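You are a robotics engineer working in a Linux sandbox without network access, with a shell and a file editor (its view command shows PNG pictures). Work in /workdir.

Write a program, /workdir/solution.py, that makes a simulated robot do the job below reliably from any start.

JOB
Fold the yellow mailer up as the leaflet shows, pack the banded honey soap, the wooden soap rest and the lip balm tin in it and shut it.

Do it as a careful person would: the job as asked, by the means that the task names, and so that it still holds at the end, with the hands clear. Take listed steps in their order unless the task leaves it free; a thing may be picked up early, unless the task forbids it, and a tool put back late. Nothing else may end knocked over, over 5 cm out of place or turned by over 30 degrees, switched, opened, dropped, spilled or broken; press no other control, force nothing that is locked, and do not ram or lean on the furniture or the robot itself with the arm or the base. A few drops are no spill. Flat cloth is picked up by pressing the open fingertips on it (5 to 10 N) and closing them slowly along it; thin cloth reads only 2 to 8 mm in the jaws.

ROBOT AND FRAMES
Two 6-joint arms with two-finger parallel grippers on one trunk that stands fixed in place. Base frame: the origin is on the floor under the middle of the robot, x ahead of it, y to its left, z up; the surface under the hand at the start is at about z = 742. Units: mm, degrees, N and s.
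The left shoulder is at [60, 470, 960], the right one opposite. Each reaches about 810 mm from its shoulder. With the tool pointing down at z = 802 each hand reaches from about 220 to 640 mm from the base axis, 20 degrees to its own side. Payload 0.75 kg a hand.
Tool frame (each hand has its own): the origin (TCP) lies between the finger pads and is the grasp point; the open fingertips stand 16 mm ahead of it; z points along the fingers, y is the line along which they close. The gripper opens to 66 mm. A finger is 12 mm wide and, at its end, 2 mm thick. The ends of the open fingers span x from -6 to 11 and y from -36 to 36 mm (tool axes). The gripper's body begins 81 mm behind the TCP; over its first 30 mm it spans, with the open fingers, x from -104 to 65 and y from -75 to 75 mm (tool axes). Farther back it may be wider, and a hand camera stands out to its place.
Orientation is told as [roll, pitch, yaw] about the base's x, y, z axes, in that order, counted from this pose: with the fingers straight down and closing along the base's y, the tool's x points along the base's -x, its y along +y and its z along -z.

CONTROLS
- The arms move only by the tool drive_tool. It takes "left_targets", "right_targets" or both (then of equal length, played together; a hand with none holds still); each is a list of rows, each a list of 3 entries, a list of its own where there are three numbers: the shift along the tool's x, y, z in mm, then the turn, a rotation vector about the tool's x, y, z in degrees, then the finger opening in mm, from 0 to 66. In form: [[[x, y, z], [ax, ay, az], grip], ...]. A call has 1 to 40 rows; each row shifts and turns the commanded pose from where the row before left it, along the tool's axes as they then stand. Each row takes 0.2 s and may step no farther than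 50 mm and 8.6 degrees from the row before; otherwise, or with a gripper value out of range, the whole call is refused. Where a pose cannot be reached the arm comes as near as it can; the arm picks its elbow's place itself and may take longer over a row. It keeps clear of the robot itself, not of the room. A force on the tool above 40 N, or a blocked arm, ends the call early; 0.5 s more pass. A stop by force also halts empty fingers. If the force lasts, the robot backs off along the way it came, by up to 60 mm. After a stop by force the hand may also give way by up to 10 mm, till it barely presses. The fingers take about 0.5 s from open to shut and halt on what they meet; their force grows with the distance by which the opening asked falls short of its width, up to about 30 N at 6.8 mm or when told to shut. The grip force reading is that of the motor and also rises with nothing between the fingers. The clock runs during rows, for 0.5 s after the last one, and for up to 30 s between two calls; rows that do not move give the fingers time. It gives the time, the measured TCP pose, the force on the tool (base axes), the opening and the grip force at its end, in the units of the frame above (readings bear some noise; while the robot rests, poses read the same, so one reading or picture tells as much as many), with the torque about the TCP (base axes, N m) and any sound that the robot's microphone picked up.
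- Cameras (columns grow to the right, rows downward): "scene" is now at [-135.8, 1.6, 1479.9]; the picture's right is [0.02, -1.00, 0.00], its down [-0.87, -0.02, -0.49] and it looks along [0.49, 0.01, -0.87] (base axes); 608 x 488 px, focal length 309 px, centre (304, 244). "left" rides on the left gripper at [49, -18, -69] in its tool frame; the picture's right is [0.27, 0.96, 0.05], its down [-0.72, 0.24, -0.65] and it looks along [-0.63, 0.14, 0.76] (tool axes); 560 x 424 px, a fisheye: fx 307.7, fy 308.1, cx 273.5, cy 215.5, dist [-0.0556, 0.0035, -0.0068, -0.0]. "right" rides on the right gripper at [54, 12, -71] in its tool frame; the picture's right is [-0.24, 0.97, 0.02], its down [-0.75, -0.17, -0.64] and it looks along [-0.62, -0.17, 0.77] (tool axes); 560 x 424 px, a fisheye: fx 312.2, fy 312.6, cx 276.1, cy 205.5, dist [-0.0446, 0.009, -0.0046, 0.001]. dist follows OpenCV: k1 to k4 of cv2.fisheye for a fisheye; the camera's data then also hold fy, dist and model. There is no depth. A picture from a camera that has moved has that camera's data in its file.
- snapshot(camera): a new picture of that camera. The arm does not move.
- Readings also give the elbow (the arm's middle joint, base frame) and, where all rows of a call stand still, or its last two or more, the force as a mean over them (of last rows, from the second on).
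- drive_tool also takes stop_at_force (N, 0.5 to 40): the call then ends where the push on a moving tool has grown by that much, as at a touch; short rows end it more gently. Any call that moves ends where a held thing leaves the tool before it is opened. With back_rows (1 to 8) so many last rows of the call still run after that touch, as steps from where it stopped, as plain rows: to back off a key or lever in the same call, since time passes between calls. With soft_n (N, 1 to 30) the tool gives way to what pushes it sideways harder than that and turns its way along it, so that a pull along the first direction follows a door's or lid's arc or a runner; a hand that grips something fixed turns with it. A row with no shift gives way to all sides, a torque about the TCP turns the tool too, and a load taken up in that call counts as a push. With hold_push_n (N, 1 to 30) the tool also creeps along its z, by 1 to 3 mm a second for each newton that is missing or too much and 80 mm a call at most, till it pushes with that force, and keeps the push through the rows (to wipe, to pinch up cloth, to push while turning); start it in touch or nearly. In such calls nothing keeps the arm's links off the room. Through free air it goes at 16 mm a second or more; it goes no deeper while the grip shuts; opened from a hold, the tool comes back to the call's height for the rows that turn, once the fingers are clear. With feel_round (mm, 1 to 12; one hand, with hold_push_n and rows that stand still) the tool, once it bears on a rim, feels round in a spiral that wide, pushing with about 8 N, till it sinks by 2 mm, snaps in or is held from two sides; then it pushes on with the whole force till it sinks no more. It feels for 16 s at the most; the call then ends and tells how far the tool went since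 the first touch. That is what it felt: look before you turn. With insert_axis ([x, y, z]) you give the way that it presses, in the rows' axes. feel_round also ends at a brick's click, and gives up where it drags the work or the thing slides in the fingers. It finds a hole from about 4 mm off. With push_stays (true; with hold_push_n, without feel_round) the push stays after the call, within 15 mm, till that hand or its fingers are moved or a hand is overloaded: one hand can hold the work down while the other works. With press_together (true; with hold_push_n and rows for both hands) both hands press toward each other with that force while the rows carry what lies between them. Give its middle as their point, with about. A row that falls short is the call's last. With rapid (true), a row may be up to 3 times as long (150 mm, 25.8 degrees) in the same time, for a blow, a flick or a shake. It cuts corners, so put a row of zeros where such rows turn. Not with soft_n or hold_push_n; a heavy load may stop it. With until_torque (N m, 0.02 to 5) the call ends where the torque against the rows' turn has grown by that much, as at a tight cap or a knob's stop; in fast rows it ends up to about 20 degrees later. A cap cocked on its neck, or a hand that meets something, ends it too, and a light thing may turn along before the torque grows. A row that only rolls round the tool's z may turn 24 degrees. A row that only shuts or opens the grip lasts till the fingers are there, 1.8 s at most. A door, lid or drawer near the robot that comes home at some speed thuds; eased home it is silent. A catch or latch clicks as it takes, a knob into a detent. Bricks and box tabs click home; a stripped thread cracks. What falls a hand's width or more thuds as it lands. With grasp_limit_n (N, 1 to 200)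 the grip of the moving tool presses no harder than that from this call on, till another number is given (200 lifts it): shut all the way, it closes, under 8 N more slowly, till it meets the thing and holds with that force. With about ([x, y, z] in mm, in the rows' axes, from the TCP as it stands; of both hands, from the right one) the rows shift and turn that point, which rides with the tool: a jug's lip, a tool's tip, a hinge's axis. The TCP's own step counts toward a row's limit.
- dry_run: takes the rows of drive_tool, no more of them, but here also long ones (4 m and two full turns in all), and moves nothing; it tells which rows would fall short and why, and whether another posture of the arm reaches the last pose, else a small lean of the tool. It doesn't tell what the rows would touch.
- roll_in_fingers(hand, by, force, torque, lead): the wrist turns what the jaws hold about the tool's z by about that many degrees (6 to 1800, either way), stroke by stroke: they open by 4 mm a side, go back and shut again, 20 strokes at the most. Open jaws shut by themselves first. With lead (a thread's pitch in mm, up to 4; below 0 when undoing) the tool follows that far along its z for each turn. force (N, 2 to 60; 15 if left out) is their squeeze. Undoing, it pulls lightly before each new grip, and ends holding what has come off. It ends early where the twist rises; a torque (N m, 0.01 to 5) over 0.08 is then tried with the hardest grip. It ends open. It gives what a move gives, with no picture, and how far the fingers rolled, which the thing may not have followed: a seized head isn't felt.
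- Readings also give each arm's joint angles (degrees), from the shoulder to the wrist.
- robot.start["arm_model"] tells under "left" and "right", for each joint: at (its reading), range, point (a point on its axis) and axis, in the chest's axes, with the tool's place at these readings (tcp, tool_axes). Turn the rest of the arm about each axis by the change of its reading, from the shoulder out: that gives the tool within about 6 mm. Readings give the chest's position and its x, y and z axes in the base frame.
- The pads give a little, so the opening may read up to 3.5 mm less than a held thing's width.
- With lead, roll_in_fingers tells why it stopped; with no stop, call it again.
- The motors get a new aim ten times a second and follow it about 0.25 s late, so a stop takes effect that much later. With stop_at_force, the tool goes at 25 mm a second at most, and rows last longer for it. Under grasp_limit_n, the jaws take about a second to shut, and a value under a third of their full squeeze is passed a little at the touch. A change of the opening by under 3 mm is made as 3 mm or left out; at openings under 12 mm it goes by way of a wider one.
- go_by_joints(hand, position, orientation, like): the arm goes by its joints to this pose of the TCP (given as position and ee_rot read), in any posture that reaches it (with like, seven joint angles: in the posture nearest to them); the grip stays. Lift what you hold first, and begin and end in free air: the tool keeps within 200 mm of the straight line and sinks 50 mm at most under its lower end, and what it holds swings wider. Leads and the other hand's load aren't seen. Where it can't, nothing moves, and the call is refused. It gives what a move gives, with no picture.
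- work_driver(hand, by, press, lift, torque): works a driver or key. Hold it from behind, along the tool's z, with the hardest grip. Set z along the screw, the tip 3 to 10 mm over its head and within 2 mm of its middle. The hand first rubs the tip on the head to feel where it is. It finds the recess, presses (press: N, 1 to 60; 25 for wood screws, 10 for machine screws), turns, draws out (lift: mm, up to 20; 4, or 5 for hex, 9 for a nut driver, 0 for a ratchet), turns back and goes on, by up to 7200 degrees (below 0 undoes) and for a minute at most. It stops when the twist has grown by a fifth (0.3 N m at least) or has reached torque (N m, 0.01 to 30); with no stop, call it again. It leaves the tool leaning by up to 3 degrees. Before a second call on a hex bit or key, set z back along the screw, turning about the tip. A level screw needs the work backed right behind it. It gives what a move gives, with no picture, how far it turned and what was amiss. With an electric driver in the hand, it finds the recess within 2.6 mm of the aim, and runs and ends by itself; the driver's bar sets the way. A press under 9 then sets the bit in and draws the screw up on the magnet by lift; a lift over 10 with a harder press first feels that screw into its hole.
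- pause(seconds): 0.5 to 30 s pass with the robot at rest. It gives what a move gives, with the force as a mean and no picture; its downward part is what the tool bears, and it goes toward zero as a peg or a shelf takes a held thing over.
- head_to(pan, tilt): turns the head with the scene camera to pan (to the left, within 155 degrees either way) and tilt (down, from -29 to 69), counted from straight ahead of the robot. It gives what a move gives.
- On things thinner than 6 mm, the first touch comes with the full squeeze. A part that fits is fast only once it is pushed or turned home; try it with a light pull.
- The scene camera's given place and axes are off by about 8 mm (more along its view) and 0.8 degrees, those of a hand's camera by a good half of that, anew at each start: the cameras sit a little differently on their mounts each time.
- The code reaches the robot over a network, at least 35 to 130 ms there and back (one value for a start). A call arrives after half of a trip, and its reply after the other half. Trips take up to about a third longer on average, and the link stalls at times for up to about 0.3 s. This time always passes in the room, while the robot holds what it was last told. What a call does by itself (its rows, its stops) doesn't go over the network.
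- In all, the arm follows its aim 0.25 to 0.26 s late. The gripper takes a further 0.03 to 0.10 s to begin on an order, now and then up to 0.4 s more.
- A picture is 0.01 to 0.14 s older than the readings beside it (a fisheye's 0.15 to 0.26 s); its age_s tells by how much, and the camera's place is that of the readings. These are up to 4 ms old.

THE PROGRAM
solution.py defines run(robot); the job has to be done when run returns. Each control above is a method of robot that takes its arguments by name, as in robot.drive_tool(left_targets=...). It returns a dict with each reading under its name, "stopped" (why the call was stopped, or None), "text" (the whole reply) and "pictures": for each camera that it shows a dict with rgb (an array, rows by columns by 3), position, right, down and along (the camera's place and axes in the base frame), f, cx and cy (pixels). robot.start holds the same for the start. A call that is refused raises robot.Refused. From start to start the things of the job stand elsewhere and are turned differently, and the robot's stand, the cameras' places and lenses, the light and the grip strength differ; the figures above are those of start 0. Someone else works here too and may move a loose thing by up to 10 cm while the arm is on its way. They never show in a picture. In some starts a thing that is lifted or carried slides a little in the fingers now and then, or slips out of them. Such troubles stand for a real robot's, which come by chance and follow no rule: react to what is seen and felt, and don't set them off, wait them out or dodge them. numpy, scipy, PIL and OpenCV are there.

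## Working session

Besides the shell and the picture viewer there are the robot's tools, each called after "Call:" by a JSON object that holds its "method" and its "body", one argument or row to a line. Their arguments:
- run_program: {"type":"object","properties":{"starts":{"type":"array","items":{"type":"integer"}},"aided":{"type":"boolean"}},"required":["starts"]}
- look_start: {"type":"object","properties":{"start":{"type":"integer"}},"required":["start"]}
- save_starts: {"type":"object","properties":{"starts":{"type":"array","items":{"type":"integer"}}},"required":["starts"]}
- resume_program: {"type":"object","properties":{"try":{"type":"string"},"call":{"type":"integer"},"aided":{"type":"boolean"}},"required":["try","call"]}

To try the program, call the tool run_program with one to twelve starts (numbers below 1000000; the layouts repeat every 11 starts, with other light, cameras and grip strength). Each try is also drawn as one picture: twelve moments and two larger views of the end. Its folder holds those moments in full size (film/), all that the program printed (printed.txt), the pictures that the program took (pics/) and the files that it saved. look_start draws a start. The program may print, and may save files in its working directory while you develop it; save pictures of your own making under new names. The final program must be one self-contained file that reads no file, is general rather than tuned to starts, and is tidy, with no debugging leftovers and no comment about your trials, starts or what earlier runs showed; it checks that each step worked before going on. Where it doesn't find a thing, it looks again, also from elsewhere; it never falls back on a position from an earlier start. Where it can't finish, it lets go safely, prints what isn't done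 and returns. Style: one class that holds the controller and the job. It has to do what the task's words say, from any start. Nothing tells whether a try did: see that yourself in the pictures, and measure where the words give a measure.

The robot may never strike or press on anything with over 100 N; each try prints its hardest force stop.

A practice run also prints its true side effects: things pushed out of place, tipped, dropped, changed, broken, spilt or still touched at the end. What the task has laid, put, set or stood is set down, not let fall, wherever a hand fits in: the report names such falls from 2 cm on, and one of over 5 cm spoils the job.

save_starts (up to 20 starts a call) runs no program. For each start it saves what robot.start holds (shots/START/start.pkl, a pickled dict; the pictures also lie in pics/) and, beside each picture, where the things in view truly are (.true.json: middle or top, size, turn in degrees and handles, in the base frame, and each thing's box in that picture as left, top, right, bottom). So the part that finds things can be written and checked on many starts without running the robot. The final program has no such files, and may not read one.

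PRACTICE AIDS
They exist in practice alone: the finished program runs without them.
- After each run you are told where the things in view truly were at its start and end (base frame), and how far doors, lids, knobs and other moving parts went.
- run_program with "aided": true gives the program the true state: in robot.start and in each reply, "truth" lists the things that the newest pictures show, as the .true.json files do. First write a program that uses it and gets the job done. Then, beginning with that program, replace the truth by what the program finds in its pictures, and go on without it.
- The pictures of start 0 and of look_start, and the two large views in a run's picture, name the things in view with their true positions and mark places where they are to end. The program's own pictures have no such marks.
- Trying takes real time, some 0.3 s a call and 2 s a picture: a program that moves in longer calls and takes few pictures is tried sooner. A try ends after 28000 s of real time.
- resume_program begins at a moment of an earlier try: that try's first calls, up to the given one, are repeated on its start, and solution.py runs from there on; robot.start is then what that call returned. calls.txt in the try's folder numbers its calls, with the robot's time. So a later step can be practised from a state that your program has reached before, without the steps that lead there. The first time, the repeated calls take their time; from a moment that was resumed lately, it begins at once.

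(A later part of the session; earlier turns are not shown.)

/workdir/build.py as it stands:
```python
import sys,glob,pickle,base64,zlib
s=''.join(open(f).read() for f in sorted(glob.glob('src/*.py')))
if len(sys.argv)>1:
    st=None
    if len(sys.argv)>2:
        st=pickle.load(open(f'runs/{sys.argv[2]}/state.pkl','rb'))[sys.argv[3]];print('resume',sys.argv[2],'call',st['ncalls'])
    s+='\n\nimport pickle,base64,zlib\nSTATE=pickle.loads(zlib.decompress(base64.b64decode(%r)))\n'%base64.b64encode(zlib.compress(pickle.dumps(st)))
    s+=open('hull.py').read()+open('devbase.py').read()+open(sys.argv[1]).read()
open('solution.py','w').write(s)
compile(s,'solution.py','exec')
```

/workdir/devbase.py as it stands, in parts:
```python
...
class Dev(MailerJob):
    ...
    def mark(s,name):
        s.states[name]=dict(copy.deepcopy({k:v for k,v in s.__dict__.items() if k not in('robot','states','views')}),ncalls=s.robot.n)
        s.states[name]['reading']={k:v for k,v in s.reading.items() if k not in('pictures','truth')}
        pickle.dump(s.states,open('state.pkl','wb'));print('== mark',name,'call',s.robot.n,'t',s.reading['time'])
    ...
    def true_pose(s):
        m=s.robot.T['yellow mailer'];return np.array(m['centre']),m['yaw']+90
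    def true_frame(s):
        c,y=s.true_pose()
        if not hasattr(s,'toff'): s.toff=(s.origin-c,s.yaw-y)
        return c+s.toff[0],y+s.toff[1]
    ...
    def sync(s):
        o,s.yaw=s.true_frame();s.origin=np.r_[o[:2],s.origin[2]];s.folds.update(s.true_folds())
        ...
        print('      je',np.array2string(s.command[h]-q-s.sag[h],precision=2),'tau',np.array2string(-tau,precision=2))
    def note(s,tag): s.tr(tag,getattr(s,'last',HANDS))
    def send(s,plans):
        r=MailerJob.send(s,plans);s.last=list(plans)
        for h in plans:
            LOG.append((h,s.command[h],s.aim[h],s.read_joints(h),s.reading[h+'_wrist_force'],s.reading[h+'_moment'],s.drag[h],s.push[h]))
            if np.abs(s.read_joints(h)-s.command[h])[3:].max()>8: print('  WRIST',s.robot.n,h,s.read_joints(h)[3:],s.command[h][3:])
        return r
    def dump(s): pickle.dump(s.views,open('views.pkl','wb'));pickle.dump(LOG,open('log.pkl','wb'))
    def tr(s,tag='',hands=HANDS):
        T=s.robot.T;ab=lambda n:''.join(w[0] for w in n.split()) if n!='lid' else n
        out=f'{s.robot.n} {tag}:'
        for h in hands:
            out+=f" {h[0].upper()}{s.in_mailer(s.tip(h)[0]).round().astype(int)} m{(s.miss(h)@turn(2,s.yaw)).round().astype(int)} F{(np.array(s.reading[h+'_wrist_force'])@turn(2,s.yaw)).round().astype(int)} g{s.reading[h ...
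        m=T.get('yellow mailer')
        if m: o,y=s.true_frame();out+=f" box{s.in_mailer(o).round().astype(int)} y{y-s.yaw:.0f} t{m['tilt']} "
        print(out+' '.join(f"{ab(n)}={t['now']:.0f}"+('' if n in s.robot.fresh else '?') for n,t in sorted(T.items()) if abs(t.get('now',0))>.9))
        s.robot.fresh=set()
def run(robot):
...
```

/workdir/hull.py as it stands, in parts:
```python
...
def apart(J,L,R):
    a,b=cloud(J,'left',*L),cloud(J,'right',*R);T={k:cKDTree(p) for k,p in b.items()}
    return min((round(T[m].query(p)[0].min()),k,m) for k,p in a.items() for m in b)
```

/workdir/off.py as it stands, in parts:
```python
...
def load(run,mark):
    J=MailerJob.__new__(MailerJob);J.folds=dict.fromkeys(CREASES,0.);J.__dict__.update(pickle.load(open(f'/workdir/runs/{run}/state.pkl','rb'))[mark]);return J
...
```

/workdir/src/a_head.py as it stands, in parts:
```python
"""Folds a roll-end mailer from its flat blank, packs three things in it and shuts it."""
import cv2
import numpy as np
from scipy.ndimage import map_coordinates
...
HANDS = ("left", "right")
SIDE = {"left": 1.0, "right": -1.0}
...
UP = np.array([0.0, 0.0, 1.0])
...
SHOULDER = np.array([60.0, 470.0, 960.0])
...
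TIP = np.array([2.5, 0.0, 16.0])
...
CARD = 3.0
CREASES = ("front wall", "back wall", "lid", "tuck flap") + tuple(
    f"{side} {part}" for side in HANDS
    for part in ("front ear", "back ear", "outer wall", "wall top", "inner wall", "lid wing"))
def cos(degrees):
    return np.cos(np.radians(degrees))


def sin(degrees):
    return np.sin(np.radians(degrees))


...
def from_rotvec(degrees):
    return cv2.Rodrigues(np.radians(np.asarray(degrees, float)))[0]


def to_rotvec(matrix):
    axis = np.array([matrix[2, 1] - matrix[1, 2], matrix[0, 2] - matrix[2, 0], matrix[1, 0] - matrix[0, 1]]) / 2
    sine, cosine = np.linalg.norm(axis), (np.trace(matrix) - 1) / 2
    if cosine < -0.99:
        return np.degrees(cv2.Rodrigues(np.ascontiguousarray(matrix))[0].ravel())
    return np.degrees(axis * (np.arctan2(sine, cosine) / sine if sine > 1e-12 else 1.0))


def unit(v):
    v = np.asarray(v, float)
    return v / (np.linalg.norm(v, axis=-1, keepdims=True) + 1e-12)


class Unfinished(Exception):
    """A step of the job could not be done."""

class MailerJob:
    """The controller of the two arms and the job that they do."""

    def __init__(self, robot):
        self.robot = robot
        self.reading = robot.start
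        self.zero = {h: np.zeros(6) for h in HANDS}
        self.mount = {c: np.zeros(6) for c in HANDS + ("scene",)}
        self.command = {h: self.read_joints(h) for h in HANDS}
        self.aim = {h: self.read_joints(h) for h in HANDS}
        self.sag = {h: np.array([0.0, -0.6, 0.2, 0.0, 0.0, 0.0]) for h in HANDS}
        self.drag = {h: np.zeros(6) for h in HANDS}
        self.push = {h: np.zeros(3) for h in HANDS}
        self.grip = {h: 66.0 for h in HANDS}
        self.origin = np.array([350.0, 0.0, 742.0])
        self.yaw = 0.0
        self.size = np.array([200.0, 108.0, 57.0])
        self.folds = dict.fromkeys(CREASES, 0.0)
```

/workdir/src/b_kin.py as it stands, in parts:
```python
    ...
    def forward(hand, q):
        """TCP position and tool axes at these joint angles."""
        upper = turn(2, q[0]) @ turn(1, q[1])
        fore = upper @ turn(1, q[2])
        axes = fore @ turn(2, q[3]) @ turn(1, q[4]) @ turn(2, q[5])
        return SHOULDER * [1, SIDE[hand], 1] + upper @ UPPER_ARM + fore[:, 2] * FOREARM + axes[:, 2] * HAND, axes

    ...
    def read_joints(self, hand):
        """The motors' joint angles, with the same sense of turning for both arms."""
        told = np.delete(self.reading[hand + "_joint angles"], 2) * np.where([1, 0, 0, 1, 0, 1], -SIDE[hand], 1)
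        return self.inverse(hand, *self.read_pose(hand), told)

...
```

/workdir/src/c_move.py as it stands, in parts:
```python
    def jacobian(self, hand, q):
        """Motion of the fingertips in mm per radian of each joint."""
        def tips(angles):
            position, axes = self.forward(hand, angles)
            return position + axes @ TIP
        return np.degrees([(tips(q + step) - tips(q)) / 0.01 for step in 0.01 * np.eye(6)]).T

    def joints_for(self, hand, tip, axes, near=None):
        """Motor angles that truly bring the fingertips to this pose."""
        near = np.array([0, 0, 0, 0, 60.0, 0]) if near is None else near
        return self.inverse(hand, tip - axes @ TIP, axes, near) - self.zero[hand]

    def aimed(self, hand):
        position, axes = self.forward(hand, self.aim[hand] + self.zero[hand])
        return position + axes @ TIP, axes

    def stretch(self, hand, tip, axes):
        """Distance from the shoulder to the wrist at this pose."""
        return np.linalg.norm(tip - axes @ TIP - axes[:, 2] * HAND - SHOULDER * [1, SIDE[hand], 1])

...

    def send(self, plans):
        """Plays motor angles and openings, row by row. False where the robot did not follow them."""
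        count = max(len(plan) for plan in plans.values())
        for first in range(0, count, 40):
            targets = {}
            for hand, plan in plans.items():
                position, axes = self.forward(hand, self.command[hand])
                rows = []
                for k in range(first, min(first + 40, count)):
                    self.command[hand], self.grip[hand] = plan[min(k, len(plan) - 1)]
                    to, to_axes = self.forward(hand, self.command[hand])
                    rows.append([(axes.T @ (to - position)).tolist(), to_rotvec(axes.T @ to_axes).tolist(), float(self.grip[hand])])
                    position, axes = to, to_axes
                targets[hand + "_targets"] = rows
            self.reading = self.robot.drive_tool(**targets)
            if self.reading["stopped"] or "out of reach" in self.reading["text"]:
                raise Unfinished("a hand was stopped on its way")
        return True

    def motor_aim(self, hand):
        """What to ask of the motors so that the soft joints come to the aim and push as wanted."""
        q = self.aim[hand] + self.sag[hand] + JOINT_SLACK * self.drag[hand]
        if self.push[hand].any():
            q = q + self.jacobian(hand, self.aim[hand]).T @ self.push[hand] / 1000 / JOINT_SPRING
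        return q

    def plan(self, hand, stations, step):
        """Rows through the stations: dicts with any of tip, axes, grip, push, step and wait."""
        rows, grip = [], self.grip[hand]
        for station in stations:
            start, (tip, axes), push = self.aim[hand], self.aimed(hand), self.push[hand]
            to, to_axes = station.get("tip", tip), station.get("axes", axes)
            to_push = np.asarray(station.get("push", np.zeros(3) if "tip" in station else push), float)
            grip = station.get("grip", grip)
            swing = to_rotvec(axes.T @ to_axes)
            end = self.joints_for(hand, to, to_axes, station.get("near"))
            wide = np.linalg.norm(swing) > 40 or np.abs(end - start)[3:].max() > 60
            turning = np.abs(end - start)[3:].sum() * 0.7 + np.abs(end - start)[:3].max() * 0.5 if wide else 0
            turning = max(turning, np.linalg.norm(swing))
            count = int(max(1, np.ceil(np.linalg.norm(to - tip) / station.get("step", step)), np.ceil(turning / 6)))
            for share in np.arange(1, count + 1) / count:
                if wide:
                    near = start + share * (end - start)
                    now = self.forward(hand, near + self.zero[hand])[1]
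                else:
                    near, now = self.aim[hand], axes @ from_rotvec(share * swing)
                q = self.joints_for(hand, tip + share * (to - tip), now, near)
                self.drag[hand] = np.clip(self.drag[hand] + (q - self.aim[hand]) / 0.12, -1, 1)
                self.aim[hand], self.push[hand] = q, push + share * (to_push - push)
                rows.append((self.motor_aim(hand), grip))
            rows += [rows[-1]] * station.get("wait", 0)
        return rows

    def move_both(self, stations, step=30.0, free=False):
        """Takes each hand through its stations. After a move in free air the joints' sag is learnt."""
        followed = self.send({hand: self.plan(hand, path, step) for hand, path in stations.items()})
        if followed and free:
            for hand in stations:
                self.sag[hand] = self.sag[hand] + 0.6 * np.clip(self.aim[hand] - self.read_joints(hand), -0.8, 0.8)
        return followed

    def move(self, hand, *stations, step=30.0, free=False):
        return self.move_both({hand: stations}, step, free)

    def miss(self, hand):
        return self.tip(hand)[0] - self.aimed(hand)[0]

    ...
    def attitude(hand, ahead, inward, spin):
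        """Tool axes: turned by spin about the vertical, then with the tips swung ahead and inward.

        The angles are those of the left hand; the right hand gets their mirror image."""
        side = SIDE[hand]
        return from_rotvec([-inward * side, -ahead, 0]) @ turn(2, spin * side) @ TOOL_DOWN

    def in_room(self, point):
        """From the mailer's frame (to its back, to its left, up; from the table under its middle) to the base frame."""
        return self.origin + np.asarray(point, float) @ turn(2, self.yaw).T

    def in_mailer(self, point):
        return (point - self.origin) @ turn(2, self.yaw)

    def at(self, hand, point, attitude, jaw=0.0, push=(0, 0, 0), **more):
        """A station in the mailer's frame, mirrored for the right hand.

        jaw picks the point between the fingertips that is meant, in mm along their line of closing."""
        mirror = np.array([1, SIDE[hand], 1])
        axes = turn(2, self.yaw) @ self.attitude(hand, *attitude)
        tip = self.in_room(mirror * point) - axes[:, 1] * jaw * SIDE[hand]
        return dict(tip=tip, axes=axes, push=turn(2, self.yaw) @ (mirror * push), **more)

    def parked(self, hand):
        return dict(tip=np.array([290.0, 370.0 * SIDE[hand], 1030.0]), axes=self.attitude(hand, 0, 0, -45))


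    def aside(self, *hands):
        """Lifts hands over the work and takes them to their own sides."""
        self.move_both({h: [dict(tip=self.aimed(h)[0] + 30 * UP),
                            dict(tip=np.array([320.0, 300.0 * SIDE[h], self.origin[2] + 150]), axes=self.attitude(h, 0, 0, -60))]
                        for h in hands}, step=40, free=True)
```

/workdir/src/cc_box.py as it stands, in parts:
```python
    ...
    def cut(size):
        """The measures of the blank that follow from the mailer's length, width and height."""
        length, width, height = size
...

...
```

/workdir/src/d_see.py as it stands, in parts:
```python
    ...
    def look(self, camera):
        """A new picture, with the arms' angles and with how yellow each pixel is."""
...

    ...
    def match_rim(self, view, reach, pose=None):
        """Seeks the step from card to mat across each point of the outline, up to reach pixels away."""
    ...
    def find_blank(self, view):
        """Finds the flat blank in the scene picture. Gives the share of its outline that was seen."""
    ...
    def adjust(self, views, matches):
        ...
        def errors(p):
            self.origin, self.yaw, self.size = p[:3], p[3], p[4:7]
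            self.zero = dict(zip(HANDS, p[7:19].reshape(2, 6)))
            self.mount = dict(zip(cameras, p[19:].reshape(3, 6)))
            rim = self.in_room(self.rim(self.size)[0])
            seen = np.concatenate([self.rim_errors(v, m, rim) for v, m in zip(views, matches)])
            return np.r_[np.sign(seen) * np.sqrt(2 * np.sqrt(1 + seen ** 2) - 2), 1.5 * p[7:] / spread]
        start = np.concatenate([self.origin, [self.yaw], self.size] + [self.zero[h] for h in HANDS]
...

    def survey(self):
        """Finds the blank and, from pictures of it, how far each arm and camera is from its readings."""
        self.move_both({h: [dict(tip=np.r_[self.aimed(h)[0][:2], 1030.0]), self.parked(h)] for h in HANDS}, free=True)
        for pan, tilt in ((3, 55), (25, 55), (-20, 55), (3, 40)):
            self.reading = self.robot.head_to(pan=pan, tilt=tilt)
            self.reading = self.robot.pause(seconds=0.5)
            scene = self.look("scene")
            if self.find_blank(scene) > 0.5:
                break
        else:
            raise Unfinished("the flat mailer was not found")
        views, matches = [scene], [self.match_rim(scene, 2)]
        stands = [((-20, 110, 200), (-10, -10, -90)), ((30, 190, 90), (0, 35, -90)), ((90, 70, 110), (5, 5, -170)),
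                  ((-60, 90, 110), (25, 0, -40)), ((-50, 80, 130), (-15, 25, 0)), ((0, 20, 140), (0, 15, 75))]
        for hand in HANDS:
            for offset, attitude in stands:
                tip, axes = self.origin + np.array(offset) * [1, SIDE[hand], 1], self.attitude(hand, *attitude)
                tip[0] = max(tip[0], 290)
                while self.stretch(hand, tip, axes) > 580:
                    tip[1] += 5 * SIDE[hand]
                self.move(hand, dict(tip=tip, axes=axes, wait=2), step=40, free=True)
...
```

View /workdir/view/m.png

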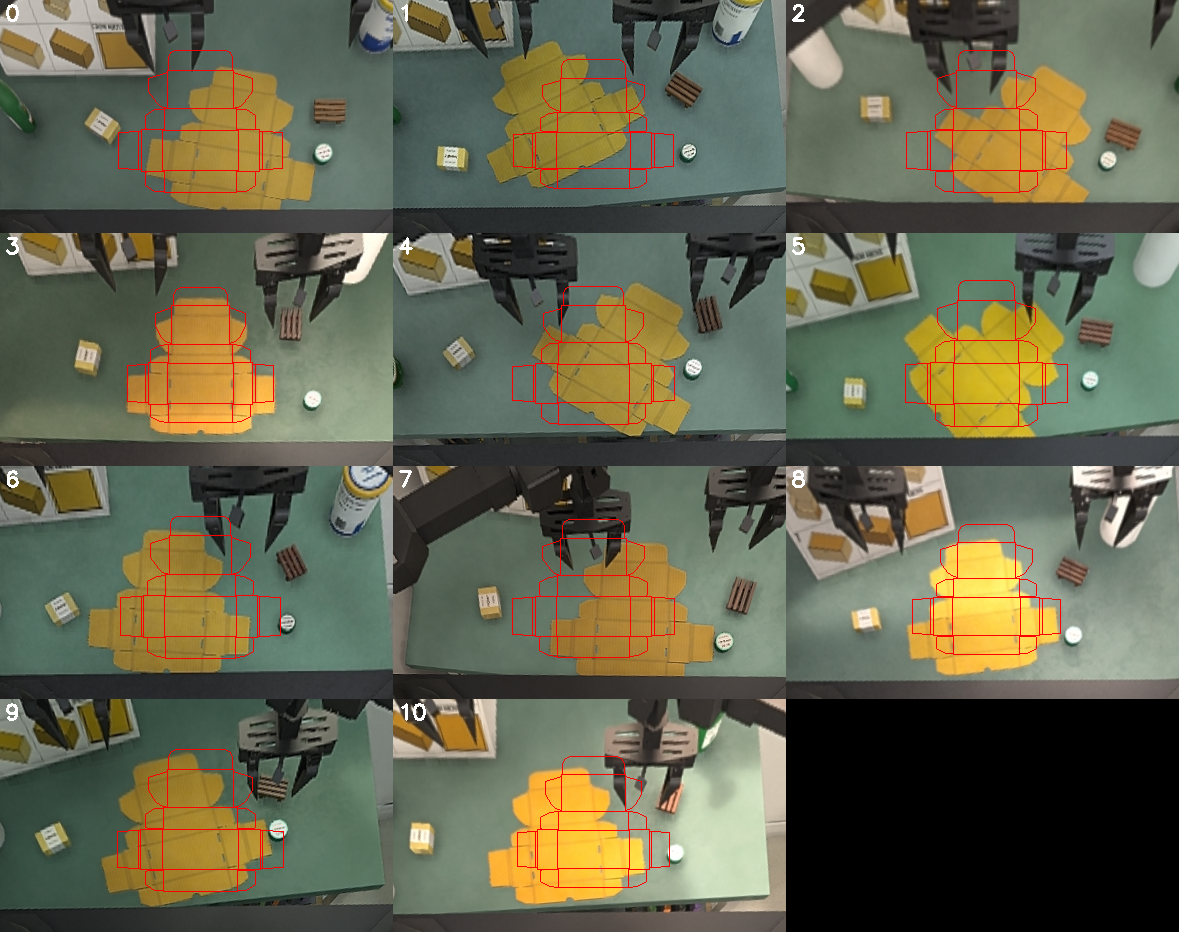

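```bash
cd /workdir
python3 - <<'E'
import re
s=open('src/c_move.py').read()
s=s.replace('''            if self.reading["stopped"] or "out of reach" in self.reading["text"]:
                raise Unfinished("a hand was stopped on its way")
        return True
''','''            if self.reading["stopped"] or "out of reach" in self.reading["text"]:
                for hand in plans:
                    self.command[hand] = self.aim[hand] = self.read_joints(hand)
                    self.push[hand] = np.zeros(3)
                return False
        return True

    def within_reach(self, hand, tip, axes):
        """These tool axes, leant away from the shoulder as far as the arm's length calls for."""
        swing = from_rotvec(0.5 * unit(np.cross(tip - SHOULDER * [1, SIDE[hand], 1], UP)))
        for _ in range(120):
            if self.stretch(hand, tip, axes) < 588:
                break
            axes = swing @ axes
        return axes
''')
s=s.replace('''            to, to_axes = station.get("tip", tip), station.get("axes", axes)
''','''            to = station.get("tip", tip)
            to_axes = self.within_reach(hand, to, station.get("axes", axes))
''')
s=s.replace('''                q = self.joints_for(hand, tip + share * (to - tip), now, near)
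''','''                point = tip + share * (to - tip)
                q = self.joints_for(hand, point, self.within_reach(hand, point, now), near)
''')
s=s.replace('''        tip = self.in_room(mirror * point) - axes[:, 1] * jaw * SIDE[hand]
        return''','''        point = self.in_room(mirror * point)
        axes = self.within_reach(hand, point - axes[:, 1] * jaw * SIDE[hand], axes)
        tip = point - axes[:, 1] * jaw * SIDE[hand]
        return''')
s=s.replace("-45))\n\n\n","-45))\n\n")
open('src/c_move.py','w').write(s)

s=open('src/d_see.py').read()
s=s.replace('''            return np.r_[np.sign(seen) * np.sqrt(2 * np.sqrt(1 + seen ** 2) - 2), 1.5 * p[7:] / spread]''',
'''            felt = [self.lowest(hand, q) - self.origin[2] - CARD for hand, q in self.touches]
            return np.r_[np.sign(seen) * np.sqrt(2 * np.sqrt(1 + seen ** 2) - 2), 6 * np.array(felt), 1.5 * p[7:] / spread]''')
i=s.index('    def survey(self):')
s=s[:i]+'''    def overview(self):
        """Finds the flat blank with the head's camera, the hands out of the way."""
        self.move_both({h: [dict(tip=np.r_[self.aimed(h)[0][:2], 1030.0]), self.parked(h)] for h in HANDS}, step=40, free=True)
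        for pan, tilt in ((3, 55), (25, 55), (-20, 55), (3, 40)):
            self.robot.head_to(pan=pan, tilt=tilt)
            self.reading = self.robot.pause(seconds=0.5)
            scene = self.look("scene")
            if self.find_blank(scene) > 0.5:
                return scene
        raise Unfinished("the flat mailer was not found")

    def survey(self):
        """Measures the blank and, from pictures of it, how far each arm and camera is from its readings."""
        views = [self.overview()]
        matches = [self.match_rim(views[0], 2)]
'''+s[s.index('        stands = [((-20, 110, 200)'):]
open('src/d_see.py','w').write(s)

s=open('src/b_kin.py').read()
s=s.replace('''    def jacobian(''','''    def lowest(self, hand, q):
        """True height of the lowest corner of the shut fingertips at these motor angles."""
        position, axes = self.forward(hand, q + self.zero[hand])
        return (position + axes @ TIP)[2] - np.abs(axes[2, :2]) @ [5.0, 1.5]

    def jacobian(''')
open('src/b_kin.py','w').write(s)
print('lowest' in s)
s=open('src/a_head.py').read()
s=s.replace("        self.folds = dict.fromkeys(CREASES, 0.0)\n","        self.folds = dict.fromkeys(CREASES, 0.0)\n        self.touches = []\n")
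open('src/a_head.py','w').write(s)
E
grep -n "def jacobian" src/*.py; grep -h "stopped\|sound\|click" runs/*/printed.txt | cut -c1-200 | sort | uniq | head; python3 -c "
import pickle;s=pickle.load(open('/workdir/runs/021_start0/state.pkl','rb'))['half'];print(s['reading'].keys());print(s['reading']['text'][-300:])"
```

```text
False
src/c_move.py:1:    def jacobian(self, hand, q):
    raise Unfinished("a hand was stopped on its way")
    self.take_stock(HANDS if self.reading["stopped"] else short, short)
  !! 36 drive_tool ['stopped in row 8 (left hand): the arm was blocked (hand on the other arm); the commanded pose is now the measured one']
  !! 45 drive_tool ['stopped in row 8 (left hand): the force on the tool passed its limit at 40 N (the readings are from after the stop); the commanded pose is now the measured one']
  !! 46 drive_tool ['stopped in row 3 (right hand): the force on the tool passed its limit at 44 N (the readings are from after the stop); the commanded pose is now the measured one']
  !! 50 drive_tool ['stopped in row 19 (left hand): the arm was blocked (hand on the other arm); the commanded pose is now the measured one']
  !! 51 drive_tool ['stopped in row 22 (left hand): the arm was blocked (hand on the other arm); the commanded pose is now the measured one']
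  !! 53 drive_tool ['stopped in row 12 (left hand): the held thing left the tool; the commanded pose is now the measured one']
  !! 53 drive_tool ['stopped in row 3 (left hand): the arm was blocked (hand on the other arm); the commanded pose is now the measured one']
  !! 59 drive_tool ['stopped in row 2 (left hand): the arm was blocked (hand on something outside); the commanded pose is now the measured one']
dict_keys(['stopped', 'text', 'time', 'left_position', 'left_ee_rot', 'left_wrist_force', 'left_moment', 'left_grip_width', 'left_finger_force', 'left_joint angles', 'left_elbow', 'right_position', 'right_ee_rot', 'right_wrist_force', 'right_moment', 'right_grip_width', 'right_finger_force', 'right_joint angles', 'right_elbow', "right joints allow a turn about the tool's z of", 'chest position', 'chest axes', 'head pan, tilt'])
.0
right_joint angles: [31.7, 50.9, 0.0, 74.8, 39.8, 51.2, 12.3]
right_elbow: [290.1, -328.2, 1103.0]
right joints allow a turn about the tool's z of: [160.0, -180.0]
chest position: [-0.3, 0.1, 960.0]
chest axes: [[1.0, 0.0, 0.0004], [0.0, 1.0, 0.0], [-0.0004, 0.0, 1.0]]
head pan, tilt: [3.0, 55.0]
```

```bash
cd /workdir && python3 - <<'E'
s=open('src/c_move.py').read()
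s='''    def lowest(self, hand, q):
        """True height of the lowest corner of the shut fingertips at these motor angles."""
        position, axes = self.forward(hand, q + self.zero[hand])
        return (position + axes @ TIP)[2] - np.abs(axes[2, :2]) @ [5.0, 1.5]

'''+s
i=s.index('    def send(');j=s.index('    def within_reach')
s=s[:i]+'''    def send(self, plans):
        """Plays motor angles and openings, row by row."""
        first, count = 0, max(len(plan) for plan in plans.values())
        while first < count:
            targets = {}
            for hand, plan in plans.items():
                position, axes = self.forward(hand, self.command[hand])
                rows = []
                for k in range(first, min(first + 40, count)):
                    self.command[hand], self.grip[hand] = plan[min(k, len(plan) - 1)]
                    to, to_axes = self.forward(hand, self.command[hand])
                    rows.append([(axes.T @ (to - position)).tolist(), to_rotvec(axes.T @ to_axes).tolist(), float(self.grip[hand])])
                    position, axes = to, to_axes
                targets[hand + "_targets"] = rows
            self.reading = self.robot.drive_tool(**targets)
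            first += 40
            if self.reading["stopped"] or "out of reach" in self.reading["text"]:
                self.command.update({hand: self.read_joints(hand) for hand in plans})
                harmless = re.search(r"row (\\d+).*held thing left", self.reading["text"])
                if not harmless:
                    for hand in plans:
                        self.aim[hand], self.push[hand] = self.command[hand], np.zeros(3)
                    raise Hindered("a hand was stopped on its way")
                first += int(harmless.group(1)) - 41

'''+s[j:]
open('src/c_move.py','w').write(s)
s=open('src/a_head.py').read()
s=s.replace("import cv2\n","import re\n\nimport cv2\n").replace('''class MailerJob:''','''class Hindered(Unfinished):
    """A move was cut short; the step may be tried again."""


class MailerJob:''')
open('src/a_head.py','w').write(s)
s=open('devbase.py').read()
s=s.replace("    def note(s,tag): s.tr(tag,getattr(s,'last',HANDS))\n","""    def note(s,tag): s.tr(tag,getattr(s,'last',HANDS))
    verbose=1
    def move_both(s,st,step=30.,free=False):
        import sys
        f=sys._getframe(1)
        while f.f_code.co_name in('move',): f=f.f_back
        try: MailerJob.move_both(s,st,step,free)
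        except Hindered: s.tr('HINDERED '+f.f_code.co_name);print('   apart',apart(s,*[(*s.tip(h),s.grip[h]) for h in HANDS]));raise
        if Dev.verbose and hasattr(s,'toff') and (not free or Dev.verbose>1 or max(np.linalg.norm(s.miss(h)) for h in st)>7) and f.f_code.co_name not in QUIET: s.tr(f.f_code.co_name[-9:],list(st))
    def locate(s,*a,**k):
        s.sync()
        if PICS:
            for c in PICS: s.look(c)
""")
s=s.replace("LOG=[]\n","LOG=[];PICS=[];QUIET=['let_go']\n")
s=s.replace("""        print(out+' '.join(f"{ab(n)}={t['now']:.0f}"+('' if n in s.robot.fresh else '?') for n,t in sorted(T.items()) if abs(t.get('now',0))>.9))
""","""        last=Dev.__dict__.get('lastf',{})
        ch={n:t['now'] for n,t in sorted(T.items()) if 'now' in t and abs(t['now']-last.get(n,0))>1.5};Dev.lastf={**last,**ch}
        print(out+' '.join(f"{ab(n)}={x:.0f}" for n,x in ch.items()))
""")
s=s.replace("""        if m: o,y=s.true_frame();out+=f" box{s.in_mailer(o).round().astype(int)} y{y-s.yaw:.0f} t{m['tilt']} \"""","""        if m:
            o,y=s.true_frame();out+=' '
            if np.abs(s.in_mailer(o)).max()>1.6 or abs(y-s.yaw)>.9 or m['tilt']: out+=f"box{s.in_mailer(o).round().astype(int)} y{y-s.yaw:.0f} t{m['tilt']} \"""")
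open('devbase.py','w').write(s)
s=open('src/c_move.py').read()
s=s.replace('''        followed = self.send({hand: self.plan(hand, path, step) for hand, path in stations.items()})
        if followed and free:''','''        self.send({hand: self.plan(hand, path, step) for hand, path in stations.items()})
        if free:''').replace("        return followed\n","").replace("        return self.move_both({hand: stations}, step, free)","        self.move_both({hand: stations}, step, free)")
open('src/c_move.py','w').write(s)
E
cat > src/f_fold.py <<'E'

    # ------------------------------------------------------------------ holding and shifting the mailer

    def feel_card(self, *hands):
        """Lowers shut fingers till they rest on the flat card, and notes where they touch."""
        for _ in range(12):
            free = [h for h in hands if self.miss(h)[2] < 4]
            if not free:
                self.touches += [(h, self.read_joints(h)) for h in hands]
                return
            self.move_both({h: [dict(tip=self.aimed(h)[0] - 5 * UP)] for h in free})
        raise Unfinished("the table was not felt")

    def place_blank(self, place):
        """Drags the flat blank under the fingertips of both hands till it lies square to the robot."""
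        c = self.cut(self.size)
        spot = np.array([15.0, c["b"] + c["h"] / 2, 0.0])
        self.move_both({h: [dict(tip=self.in_room(spot * [1, SIDE[h], 1] + z * UP), axes=self.attitude(h, 0, 0, 0), grip=0, step=step)
                            for z, step in ((100, 40), (28, 15))] for h in HANDS}, free=True)
        self.feel_card(*HANDS)
        spots = {h: self.in_mailer(self.tip(h)[0]) for h in HANDS}
        paths = {h: [dict(tip=self.in_room(spots[h]), push=-7 * UP, wait=1)] for h in HANDS}
        start, start_yaw = self.origin, self.yaw
        count = int(max(np.linalg.norm(place - start[:2]) + 2.3 * abs(start_yaw), 30) / 6)
        for share in np.arange(1, count + 1) / count:
            self.origin, self.yaw = start + share * np.r_[place - start[:2], 0], start_yaw * (1 - share)
            for hand, path in paths.items():
                tip = self.in_room(spots[hand])
                path.append(dict(tip=tip, axes=self.attitude(hand, 0, 0, 0), push=3.5 * unit(tip - path[-1]["tip"]) - 7 * UP))
        self.move_both(paths)
        self.let_go(*HANDS)

    def hold(self, hand, u, v, attitude, force=15.0, grip=0):
        """Presses the card on the table with the fingertips."""
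        self.move(hand, self.at(hand, (u, v, 100), attitude, grip=grip, step=40), self.at(hand, (u, v, 16), attitude, step=15), free=True)
        self.move(hand, self.at(hand, (u, v, CARD + 1), attitude, step=4), dict(push=-force * UP, wait=1))

    def let_go(self, *hands, rise=80.0):
        """Takes the push away and lifts the hands."""
        self.move_both({h: [dict(tip=self.tip(h)[0], wait=1), dict(tip=self.tip(h)[0] + 8 * UP, step=4),
                            dict(tip=self.tip(h)[0] + rise * UP, step=20)] for h in hands})

    def lift_edge(self, hand, edge, out, attitude, jaw, force, arc):
        """Lifts an edge with the pad of one finger, pressed against it. arc lists the edge's shifts."""
        edge, out = np.array([*edge, 0.0]), np.array([*out, 0.0])

        def at(shift, **more):
            return self.at(hand, edge + shift, attitude, jaw, **more)
        self.move(hand, at(9 * out + 90 * UP, grip=66, step=40), at(9 * out + 12 * UP, step=15), free=True)
        self.move(hand, at(9 * out - 2 * UP, step=4), at(-2 * UP, push=-2 * out, step=3), dict(push=-force / 2 * out),
                  dict(push=-force * out))
        self.move(hand, *[at(np.array(shift) + 1.5 * UP, push=-force * share * out) for shift, share in arc], step=6)
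        self.move(hand, at(np.array(arc[-1][0]) * UP + 12 * out, step=6))

    # ------------------------------------------------------------------ front and back wall

    def on_wall(self, sense, angle, radius, v):
        """A point on the outer face of the front (sense -1) or back wall (1), folded by this angle."""
        return np.array([sense * (self.size[1] / 2 + radius * cos(angle) + CARD / 2 * sin(angle)), v,
                         radius * sin(angle) + CARD / 2 * (1 - cos(angle))])

    def raise_front(self):
        c = self.cut(self.size)
        a, b, h, v = c["a"], c["b"], c["h"], -30
        self.hold("right", a - 16, 40 - b, (-10, 30, 0), 22)
        self.locate()
        self.move("right", dict(push=(-4, 0, -22)))
        self.lift_edge("left", (-a - h, v), (-1, 0), (10, 0, -90), -33, 11,
                       [((h * (1 - cos(t)), 0, h * sin(t)), cos(t)) for t in (10, 20, 30)])
        self.move("right", dict(push=(-2, 0, -22)))
        self.locate()
        lean = (20, 0, -90)
        self.move("left", self.at("left", (-a - h - 9, v, 12), lean, -33, step=8), self.at("left", (-a - h - 9, v, -1), lean, -33),
                  self.at("left", (-a - h + 2, v, -1), lean, -33, push=(3, 0, 0)), dict(push=(7, 0, 0)), step=4)
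        self.move("left", *[self.at("left", self.on_wall(-1, t, h - 2, v) - (5 + t / 10) * UP, lean, -33, push=(7 - t / 25, 0, 0))
                            for t in (15, 30, 45, 60, 75)], step=5)
        self.move("left", self.at("left", (-a - h - 5, v, 30), lean, -33), self.at("left", (-a - h + 8, v, 60), lean), step=10)
        self.move("left", dict(grip=0, wait=2), self.at("left", (-a - h + 5, v, 20), lean), step=10)
        for t in (60, 100, 130, 148):
            self.move("left", *[self.at("left", self.on_wall(-1, x, h - 10, v), lean, push=3 * np.array([sin(x), 0, cos(x)]))
                                for x in (t - 20, t)], step=5)
        self.move("left", *[self.at("left", self.on_wall(-1, t, h - 8, v), lean) for t in (125, 100, 70)], step=8)
        self.let_go(*HANDS)

    def raise_back(self):
        c = self.cut(self.size)
        a, b, h = c["a"], c["b"], c["h"]
        self.hold("right", -18, 20, (5, 30, -180), 22)
        self.locate()
        v, radius = b + 6, h + c["lid"] - 6.4 - (0.21 * c["lid"] - 6.4) * 18.4 / c["wing"]
        lean = (0, 18, -90)
        self.lift_edge("left", (a + radius, v), (1, 0), lean, 33, 5,
                       [((radius * (cos(t) - 1), 0, radius * sin(t)), cos(t)) for t in (10, 20, 30)])
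        self.locate()
        self.move("left", self.at("left", (a + radius + 10, v, 3), lean, 33, step=12),
                  self.at("left", (a + radius - 2, v, 3), lean, 33, push=(-3, 0, 0), step=4))
        for ts in ((15, 30, 45), (60, 75), (90, 100)):
            self.move("left", *[self.at("left", self.on_wall(1, t, radius, v) - 20 * UP, lean, 33, push=(-3 + t / 60, 0, 0))
                                for t in ts], step=8)
        self.move("left", *[self.at("left", self.on_wall(1, t, radius, v) - 15 * UP, lean, 33) for t in (80, 60, 45)],
                  self.at("left", self.on_wall(1, 45, radius, v + 60), lean, 33), step=12)
E
cat > e1.py <<'E'

def experiment(J):
    J.overview()
    T=J.robot.T;c=J.cut(J.size);half=c['b']+2*c['h']+8
    Y=max(0,T['lip balm tin']['centre'][1]+25+half+35)
    print(J.origin,J.yaw,J.size,Y)
    J.place_blank(np.array([380.,Y]))
    print('true',J.true_pose())
    J.mark('placed')
    print('misfit',J.survey()[1],J.origin,J.yaw,J.size,T['yellow mailer'],J.zero,[J.lowest(h,q)-J.origin[2]-3 for h,q in J.touches])
    J.true_frame();J.mark('survey')
E
python3 build.py e1.py
```

```text
(no output)
```

Call:
{"method": "run_program", "body": {
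  "starts": [9,5,0],
  "aided": true
}}

```text
start 9: the program ran to its end; ended at 100 s after 46 calls; force stops 0; side effects: none; picture: runs/022_start9/film.png
truly, at the start (base frame, mm): yellow mailer middle [364.0, 71.0, 732.0], turned -77.0 degrees; banded honey soap middle [410.0, 439.0, 742.0], turned 116.0 degrees; yellow mailer inside top [368.0, 72.0, 734.0], turned -77.0 degrees; wooden soap rest middle [544.0, -169.0, 740.0], turned -102.0 degrees; lip balm tin middle [427.0, -184.0, 739.0], turned -75.0 degrees; yellow mailer right front ear middle [310.0, -72.0, 732.0], turned to -0.0 degrees (shut 90.0, open 0.0); yellow mailer right wall top middle [402.0, -96.0, 732.0], turned to 0.0 degrees (shut 90.0, open 0.0); yellow mailer right inner wall middle [410.0, -129.0, 732.0], turned to 0.0 degrees (shut 90.0, open 0.0); yellow mailer right outer wall middle [395.0, -63.0, 732.0], turned to 0.0 degrees (shut 90.0, open 0.0); yellow mailer right back ear middle [475.0, -34.0, 732.0], turned to 0.0 degrees (shut 90.0, open 0.0); yellow mailer front wall middle [280.0, 52.0, 732.0], turned to 0.0 degrees (shut 90.0, open 0.0); yellow mailer left outer wall middle [334.0, 205.0, 732.0], turned to -0.0 degrees (shut 90.0, open 0.0); yellow mailer left wall top middle [326.0, 238.0, 732.0], turned to 0.0 degrees (shut 90.0, open 0.0); yellow mailer left back ear middle [419.0, 214.0, 732.0], turned to 0.0 degrees (shut 90.0, open 0.0); yellow mailer left inner wall middle [319.0, 271.0, 732.0], turned to 0.0 degrees (shut 90.0, open 0.0); yellow mailer left front ear middle [253.0, 176.0, 732.0], turned to -0.0 degrees (shut 90.0, open 0.0)
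truly, at the end (base frame, mm): yellow mailer middle [384.0, 97.0, 732.0], turned -87.0 degrees; banded honey soap middle [410.0, 439.0, 742.0], turned 116.0 degrees; yellow mailer inside top [388.0, 97.0, 734.0], turned -87.0 degrees; wooden soap rest middle [544.0, -169.0, 740.0], turned -102.0 degrees; lip balm tin middle [427.0, -184.0, 739.0], turned -75.0 degrees; yellow mailer left inner wall middle [374.0, 302.0, 733.0], turned to -0.0 degrees (shut 90.0, open 0.0); yellow mailer left wall top middle [376.0, 268.0, 732.0], turned to 0.4 degrees (shut 90.0, open 0.0); yellow mailer left front ear middle [293.0, 220.0, 732.0], turned to 0.0 degrees (shut 90.0, open 0.0); yellow mailer left outer wall middle [377.0, 234.0, 732.0], turned to -0.0 degrees (shut 90.0, open 0.0); kitchen roll middle [433.0, 637.0, 846.0], turned -45.0 degrees; yellow mailer left back ear middle [462.0, 228.0, 732.0], turned to 0.0 degrees (shut 90.0, open 0.0); yellow mailer front wall middle [298.0, 93.0, 732.0], turned to 0.0 degrees (shut 90.0, open 0.0); yellow mailer right inner wall middle [393.0, -108.0, 732.0], turned to -0.0 degrees (shut 90.0, open 0.0); yellow mailer left lid wing middle [549.0, 223.0, 732.0], turned to 0.0 degrees (shut 90.0, open 0.0); yellow mailer right wall top middle [392.0, -74.0, 732.0], turned to 0.1 degrees (shut 90.0, open 0.0)
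truly, parts that move: yellow mailer right front ear turns from 90 (shut) to 0 (open) degrees: -0 at the start, -0 to -0 on the way, 0 at the end; yellow mailer right wall top turns from 90 (shut) to 0 (open) degrees: 0 at the start, 0 to 0.1 on the way, 0.1 at the end; yellow mailer right inner wall turns from 90 (shut) to 0 (open) degrees: 0 at the start, 0 to 0 on the way, -0 at the end; yellow mailer right outer wall turns from 90 (shut) to 0 (open) degrees: 0 at the start, 0 to 0 on the way, 0 at the end; yellow mailer right back ear turns from 90 (shut) to 0 (open) degrees: 0 at the start, 0 to 0 on the way, 0 at the end; yellow mailer front wall turns from 90 (shut) to 0 (open) degrees: 0 at the start, 0 to 0 on the way, 0 at the end; yellow mailer left outer wall turns from 90 (shut) to 0 (open) degrees: -0 at the start, -0 to -0 on the way, -0 at the end; yellow mailer left wall top turns from 90 (shut) to 0 (open) degrees: 0 at the start, 0 to 0.4 on the way, 0.4 at the end

start 5: the program ran to its end; ended at 0 s after 1 calls; force stops 0; side effects: none; picture: runs/022_start5/film.png
truly, at the start (base frame, mm): yellow mailer middle [359.0, 96.0, 743.0], turned -140.0 degrees; banded honey soap middle [340.0, 411.0, 752.0], turned -4.0 degrees; yellow mailer inside top [361.0, 92.0, 744.0], turned -140.0 degrees; wooden soap rest middle [499.0, -245.0, 750.0], turned -101.0 degrees; lip balm tin middle [368.0, -230.0, 750.0], turned -104.0 degrees; yellow mailer right back ear middle [328.0, -44.0, 743.0], turned to 0.0 degrees (shut 90.0, open 0.0); yellow mailer right lid wing middle [392.0, -105.0, 743.0], turned to 0.0 degrees (shut 90.0, open 0.0); yellow mailer right outer wall middle [264.0, 15.0, 743.0], turned to -0.0 degrees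 (shut 90.0, open 0.0); yellow mailer right wall top middle [237.0, -8.0, 743.0], turned to -0.0 degrees (shut 90.0, open 0.0); yellow mailer back wall middle [416.0, 29.0, 743.0], turned to -0.0 degrees (shut 90.0, open 0.0); yellow mailer lid middle [471.0, -37.0, 743.0], turned to -0.0 degrees (shut 90.0, open 0.0); yellow mailer right inner wall middle [211.0, -30.0, 743.0], turned to -0.0 degrees (shut 90.0, open 0.0); yellow mailer tuck flap middle [525.0, -100.0, 743.0], turned to -0.0 degrees (shut 90.0, open 0.0); yellow mailer right front ear middle [215.0, 87.0, 743.0], turned to -0.0 degrees (shut 90.0, open 0.0); yellow mailer left front ear middle [390.0, 236.0, 743.0], turned to -0.0 degrees (shut 90.0, open 0.0); yellow mailer left lid wing middle [552.0, 31.0, 743.0], turned to 0.0 degrees (shut 90.0, open 0.0)
truly, at the end (base frame, mm): yellow mailer middle [359.0, 96.0, 743.0], turned -140.0 degrees; banded honey soap middle [340.0, 411.0, 752.0], turned -4.0 degrees; yellow mailer inside top [361.0, 92.0, 744.0], turned -140.0 degrees; wooden soap rest middle [499.0, -245.0, 750.0], turned -101.0 degrees; lip balm tin middle [368.0, -230.0, 750.0], turned -104.0 degrees; yellow mailer right back ear middle [328.0, -44.0, 743.0], turned to 0.0 degrees (shut 90.0, open 0.0); yellow mailer right lid wing middle [392.0, -105.0, 743.0], turned to 0.0 degrees (shut 90.0, open 0.0); yellow mailer right outer wall middle [264.0, 15.0, 743.0], turned to -0.0 degrees (shut 90.0, open 0.0); yellow mailer right wall top middle [237.0, -8.0, 743.0], turned to -0.0 degrees (shut 90.0, open 0.0); yellow mailer back wall middle [416.0, 29.0, 743.0], turned to -0.0 degrees (shut 90.0, open 0.0); yellow mailer lid middle [471.0, -37.0, 743.0], turned to -0.0 degrees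 (shut 90.0, open 0.0); yellow mailer right inner wall middle [211.0, -30.0, 743.0], turned to -0.0 degrees (shut 90.0, open 0.0); yellow mailer tuck flap middle [525.0, -100.0, 743.0], turned to -0.0 degrees (shut 90.0, open 0.0); yellow mailer right front ear middle [215.0, 87.0, 743.0], turned to -0.0 degrees (shut 90.0, open 0.0); yellow mailer left front ear middle [390.0, 236.0, 743.0], turned to -0.0 degrees (shut 90.0, open 0.0); yellow mailer left lid wing middle [552.0, 31.0, 743.0], turned to 0.0 degrees (shut 90.0, open 0.0)
truly, parts that move: yellow mailer right back ear turns from 90 (shut) to 0 (open) degrees: 0 at the start, 0 to 0 on the way, 0 at the end; yellow mailer right lid wing turns from 90 (shut) to 0 (open) degrees: 0 at the start, 0 to 0 on the way, 0 at the end; yellow mailer right outer wall turns from 90 (shut) to 0 (open) degrees: -0 at the start, -0 to -0 on the way, -0 at the end; yellow mailer right wall top turns from 90 (shut) to 0 (open) degrees: -0 at the start, -0 to -0 on the way, -0 at the end; yellow mailer back wall turns from 90 (shut) to 0 (open) degrees: -0 at the start, -0 to -0 on the way, -0 at the end; yellow mailer lid turns from 90 (shut) to 0 (open) degrees: -0 at the start, -0 to -0 on the way, -0 at the end; yellow mailer right inner wall turns from 90 (shut) to 0 (open) degrees: -0 at the start, -0 to -0 on the way, -0 at the end; yellow mailer tuck flap turns from 90 (shut) to 0 (open) degrees: -0 at the start, -0 to -0 on the way, -0 at the end

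start 0: the program ran to its end; ended at 100 s after 44 calls; force stops 0; side effects: none; picture: runs/022_start0/film.png
truly, at the start (base frame, mm): yellow mailer middle [333.0, -40.0, 744.0], turned -99.0 degrees; banded honey soap middle [450.0, 317.0, 753.0], turned 56.0 degrees; yellow mailer inside top [337.0, -41.0, 745.0], turned -99.0 degrees; wooden soap rest middle [491.0, -316.0, 751.0], turned 89.0 degrees; lip balm tin middle [370.0, -297.0, 752.0], turned -73.0 degrees; yellow mailer left outer wall middle [355.0, 95.0, 744.0], turned to -0.0 degrees (shut 90.0, open 0.0); yellow mailer left wall top middle [360.0, 128.0, 744.0], turned to 0.0 degrees (shut 90.0, open 0.0); yellow mailer left front ear middle [268.0, 99.0, 744.0], turned to -0.0 degrees (shut 90.0, open 0.0); yellow mailer left inner wall middle [365.0, 161.0, 744.0], turned to 0.0 degrees (shut 90.0, open 0.0); yellow mailer left back ear middle [438.0, 72.0, 744.0], turned to 0.0 degrees (shut 90.0, open 0.0); yellow mailer front wall middle [246.0, -26.0, 744.0], turned to 0.0 degrees (shut 90.0, open 0.0); yellow mailer back wall middle [419.0, -55.0, 744.0], turned to -0.0 degrees (shut 90.0, open 0.0); yellow mailer right inner wall middle [300.0, -242.0, 744.0], turned to 0.0 degrees (shut 90.0, open 0.0); yellow mailer right wall top middle [305.0, -209.0, 744.0], turned to 0.0 degrees (shut 90.0, open 0.0); yellow mailer right outer wall middle [311.0, -175.0, 744.0], turned to 0.0 degrees (shut 90.0, open 0.0); yellow mailer left lid wing middle [523.0, 47.0, 744.0], turned to 0.0 degrees (shut 90.0, open 0.0)
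truly, at the end (base frame, mm): yellow mailer middle [386.0, 4.0, 744.0], turned -92.0 degrees; banded honey soap middle [450.0, 317.0, 753.0], turned 56.0 degrees; yellow mailer inside top [390.0, 4.0, 745.0], turned -92.0 degrees; wooden soap rest middle [491.0, -316.0, 751.0], turned 89.0 degrees; lip balm tin middle [370.0, -297.0, 752.0], turned -73.0 degrees; surface cleaner bottle middle [467.0, 537.0, 855.0], turned 35.0 degrees; yellow mailer right inner wall middle [377.0, -200.0, 744.0], turned to 0.0 degrees (shut 90.0, open 0.0); yellow mailer left inner wall middle [394.0, 208.0, 744.0], turned to -0.0 degrees (shut 90.0, open 0.0); yellow mailer right wall top middle [378.0, -166.0, 744.0], turned to 0.1 degrees (shut 90.0, open 0.0); yellow mailer left wall top middle [393.0, 175.0, 744.0], turned to 0.1 degrees (shut 90.0, open 0.0); yellow mailer left front ear middle [305.0, 135.0, 744.0], turned to 0.0 degrees (shut 90.0, open 0.0); yellow mailer right front ear middle [294.0, -120.0, 744.0], turned to 0.0 degrees (shut 90.0, open 0.0); yellow mailer left outer wall middle [391.0, 141.0, 744.0], turned to -0.0 degrees (shut 90.0, open 0.0); yellow mailer right outer wall middle [380.0, -132.0, 744.0], turned to -0.0 degrees (shut 90.0, open 0.0); yellow mailer right back ear middle [466.0, -127.0, 744.0], turned to 0.0 degrees (shut 90.0, open 0.0); yellow mailer left back ear middle [477.0, 128.0, 744.0], turned to 0.0 degrees (shut 90.0, open 0.0)
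truly, parts that move: yellow mailer left outer wall turns from 90 (shut) to 0 (open) degrees: -0 at the start, -0 to -0 on the way, -0 at the end; yellow mailer left wall top turns from 90 (shut) to 0 (open) degrees: 0 at the start, 0 to 0.1 on the way, 0.1 at the end; yellow mailer left front ear turns from 90 (shut) to 0 (open) degrees: -0 at the start, -0 to -0 on the way, 0 at the end; yellow mailer left inner wall turns from 90 (shut) to 0 (open) degrees: 0 at the start, 0 to 0 on the way, -0 at the end; yellow mailer left back ear turns from 90 (shut) to 0 (open) degrees: 0 at the start, 0 to 0 on the way, 0 at the end; yellow mailer front wall turns from 90 (shut) to 0 (open) degrees: 0 at the start, 0 to 0 on the way, 0 at the end; yellow mailer back wall turns from 90 (shut) to 0 (open) degrees: -0 at the start, -0 to -0 on the way, -0 at the end; yellow mailer right inner wall turns from 90 (shut) to 0 (open) degrees: 0 at the start, 0 to 0 on the way, 0 at the end
```

```bash
cd /workdir && ./p 600
```

```text
## /workdir/runs/022_start0
[324.9 -44. 742. ] -9.261696911586641 [210.4 112.5 60.7] 0
true (array([386., 4., 744.]), -2.0)
== mark placed call 14 t 22.6
misfit 0.22825945684229365 [388.8 4.3 742.8] -2.456529518871333 [211. 114. 61.3] {'name': 'yellow mailer', 'centre': [386.0, 4.0, 744.0], 'size': [212.0, 114.0, 3.0], 'yaw': -92.0, 'tilt': 0, 'foot_top_z': [742.0, 745.0]} {'left': array([0.1, -0. , -0.4, -0.9, -0.5, -1.1]), 'right': array([0. , -0.2, -0.2, 0.7, -0.9, -0.6])} [np.float64(-0.21643724753857896), np.float64(-0.02826459921300284)]
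== mark survey call 44 t 100.0
. 
## /workdir/runs/022_start5
EXC Refused('row 1 steps farther than a row can; nothing moved') [('send', 'self.reading = self.robot.drive_tool(**targets)'), ('f', 'r=getattr(s.r,k)(**kw);s.n+=1;s.eat(r)'), ('call', 'return self._answer()'), ('_answer', 'raise Refused(got["refused"])')]
. 
## /workdir/runs/022_start9
[359.6 80. 742. ] 13.569516493949441 [211.6 110.7 61.6] 113.0295393400136
true (array([384., 97., 732.]), 3.0)
== mark placed call 16 t 23.5
misfit 0.1399886351008268 [381.5 94.9 730. ] 2.764588547443204 [214.5 111.1 62. ] {'name': 'yellow mailer', 'centre': [384.0, 97.0, 732.0], 'size': [212.0, 111.0, 3.0], 'yaw': -87.0, 'tilt': 0, 'foot_top_z': [731.0, 734.0]} {'left': array([0.3, 0.1, -0.2, -1.3, 0.8, 0.9]), 'right': array([0.8, 0.1, 0.4, -3.1, 0.4, 0.7])} [np.float64(0.07641029541184707), np.float64(-0.11451421771880632)]
== mark survey call 46 t 99.9
. 
```

```bash
cd /workdir && python3 - <<'E'
s=open('src/c_move.py').read()
s=s.replace('''        first, count = 0, max(len(plan) for plan in plans.values())
''','''        plans = {hand: self.short_rows(hand, plan) for hand, plan in plans.items()}
        first, count = 0, max(len(plan) for plan in plans.values())
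''')
s=s.replace('''    def within_reach(''','''    def short_rows(self, hand, plan):
        """The plan, with rows put in where one would step too far."""
        rows, last = [], self.command[hand]
        for q, grip in plan:
            (position, axes), (to, to_axes) = self.forward(hand, last), self.forward(hand, q)
            parts = int(max(np.linalg.norm(to - position) / 44, np.linalg.norm(to_rotvec(axes.T @ to_axes)) / 7)) + 1
            rows += [(last + (q - last) * (k + 1) / parts, grip) for k in range(parts)]
            last = q
        return rows

    def within_reach(''')
s=s.replace('''                first += int(harmless.group(1)) - 41
''','''                first += int(harmless.group(1)) - 41
                return self.send({hand: plan[min(first, len(plan) - 1):] for hand, plan in plans.items()})
''')
open('src/c_move.py','w').write(s)
E
cat > e2.py <<'E'

def experiment(J):
    J.raise_front();J.aside(*HANDS);J.locate();J.look('scene');J.mark('front')
    J.raise_back();J.mark('back1')
E
python3 build.py e2.py 022_start0 survey
```

```text
resume 022_start0 call 44
```

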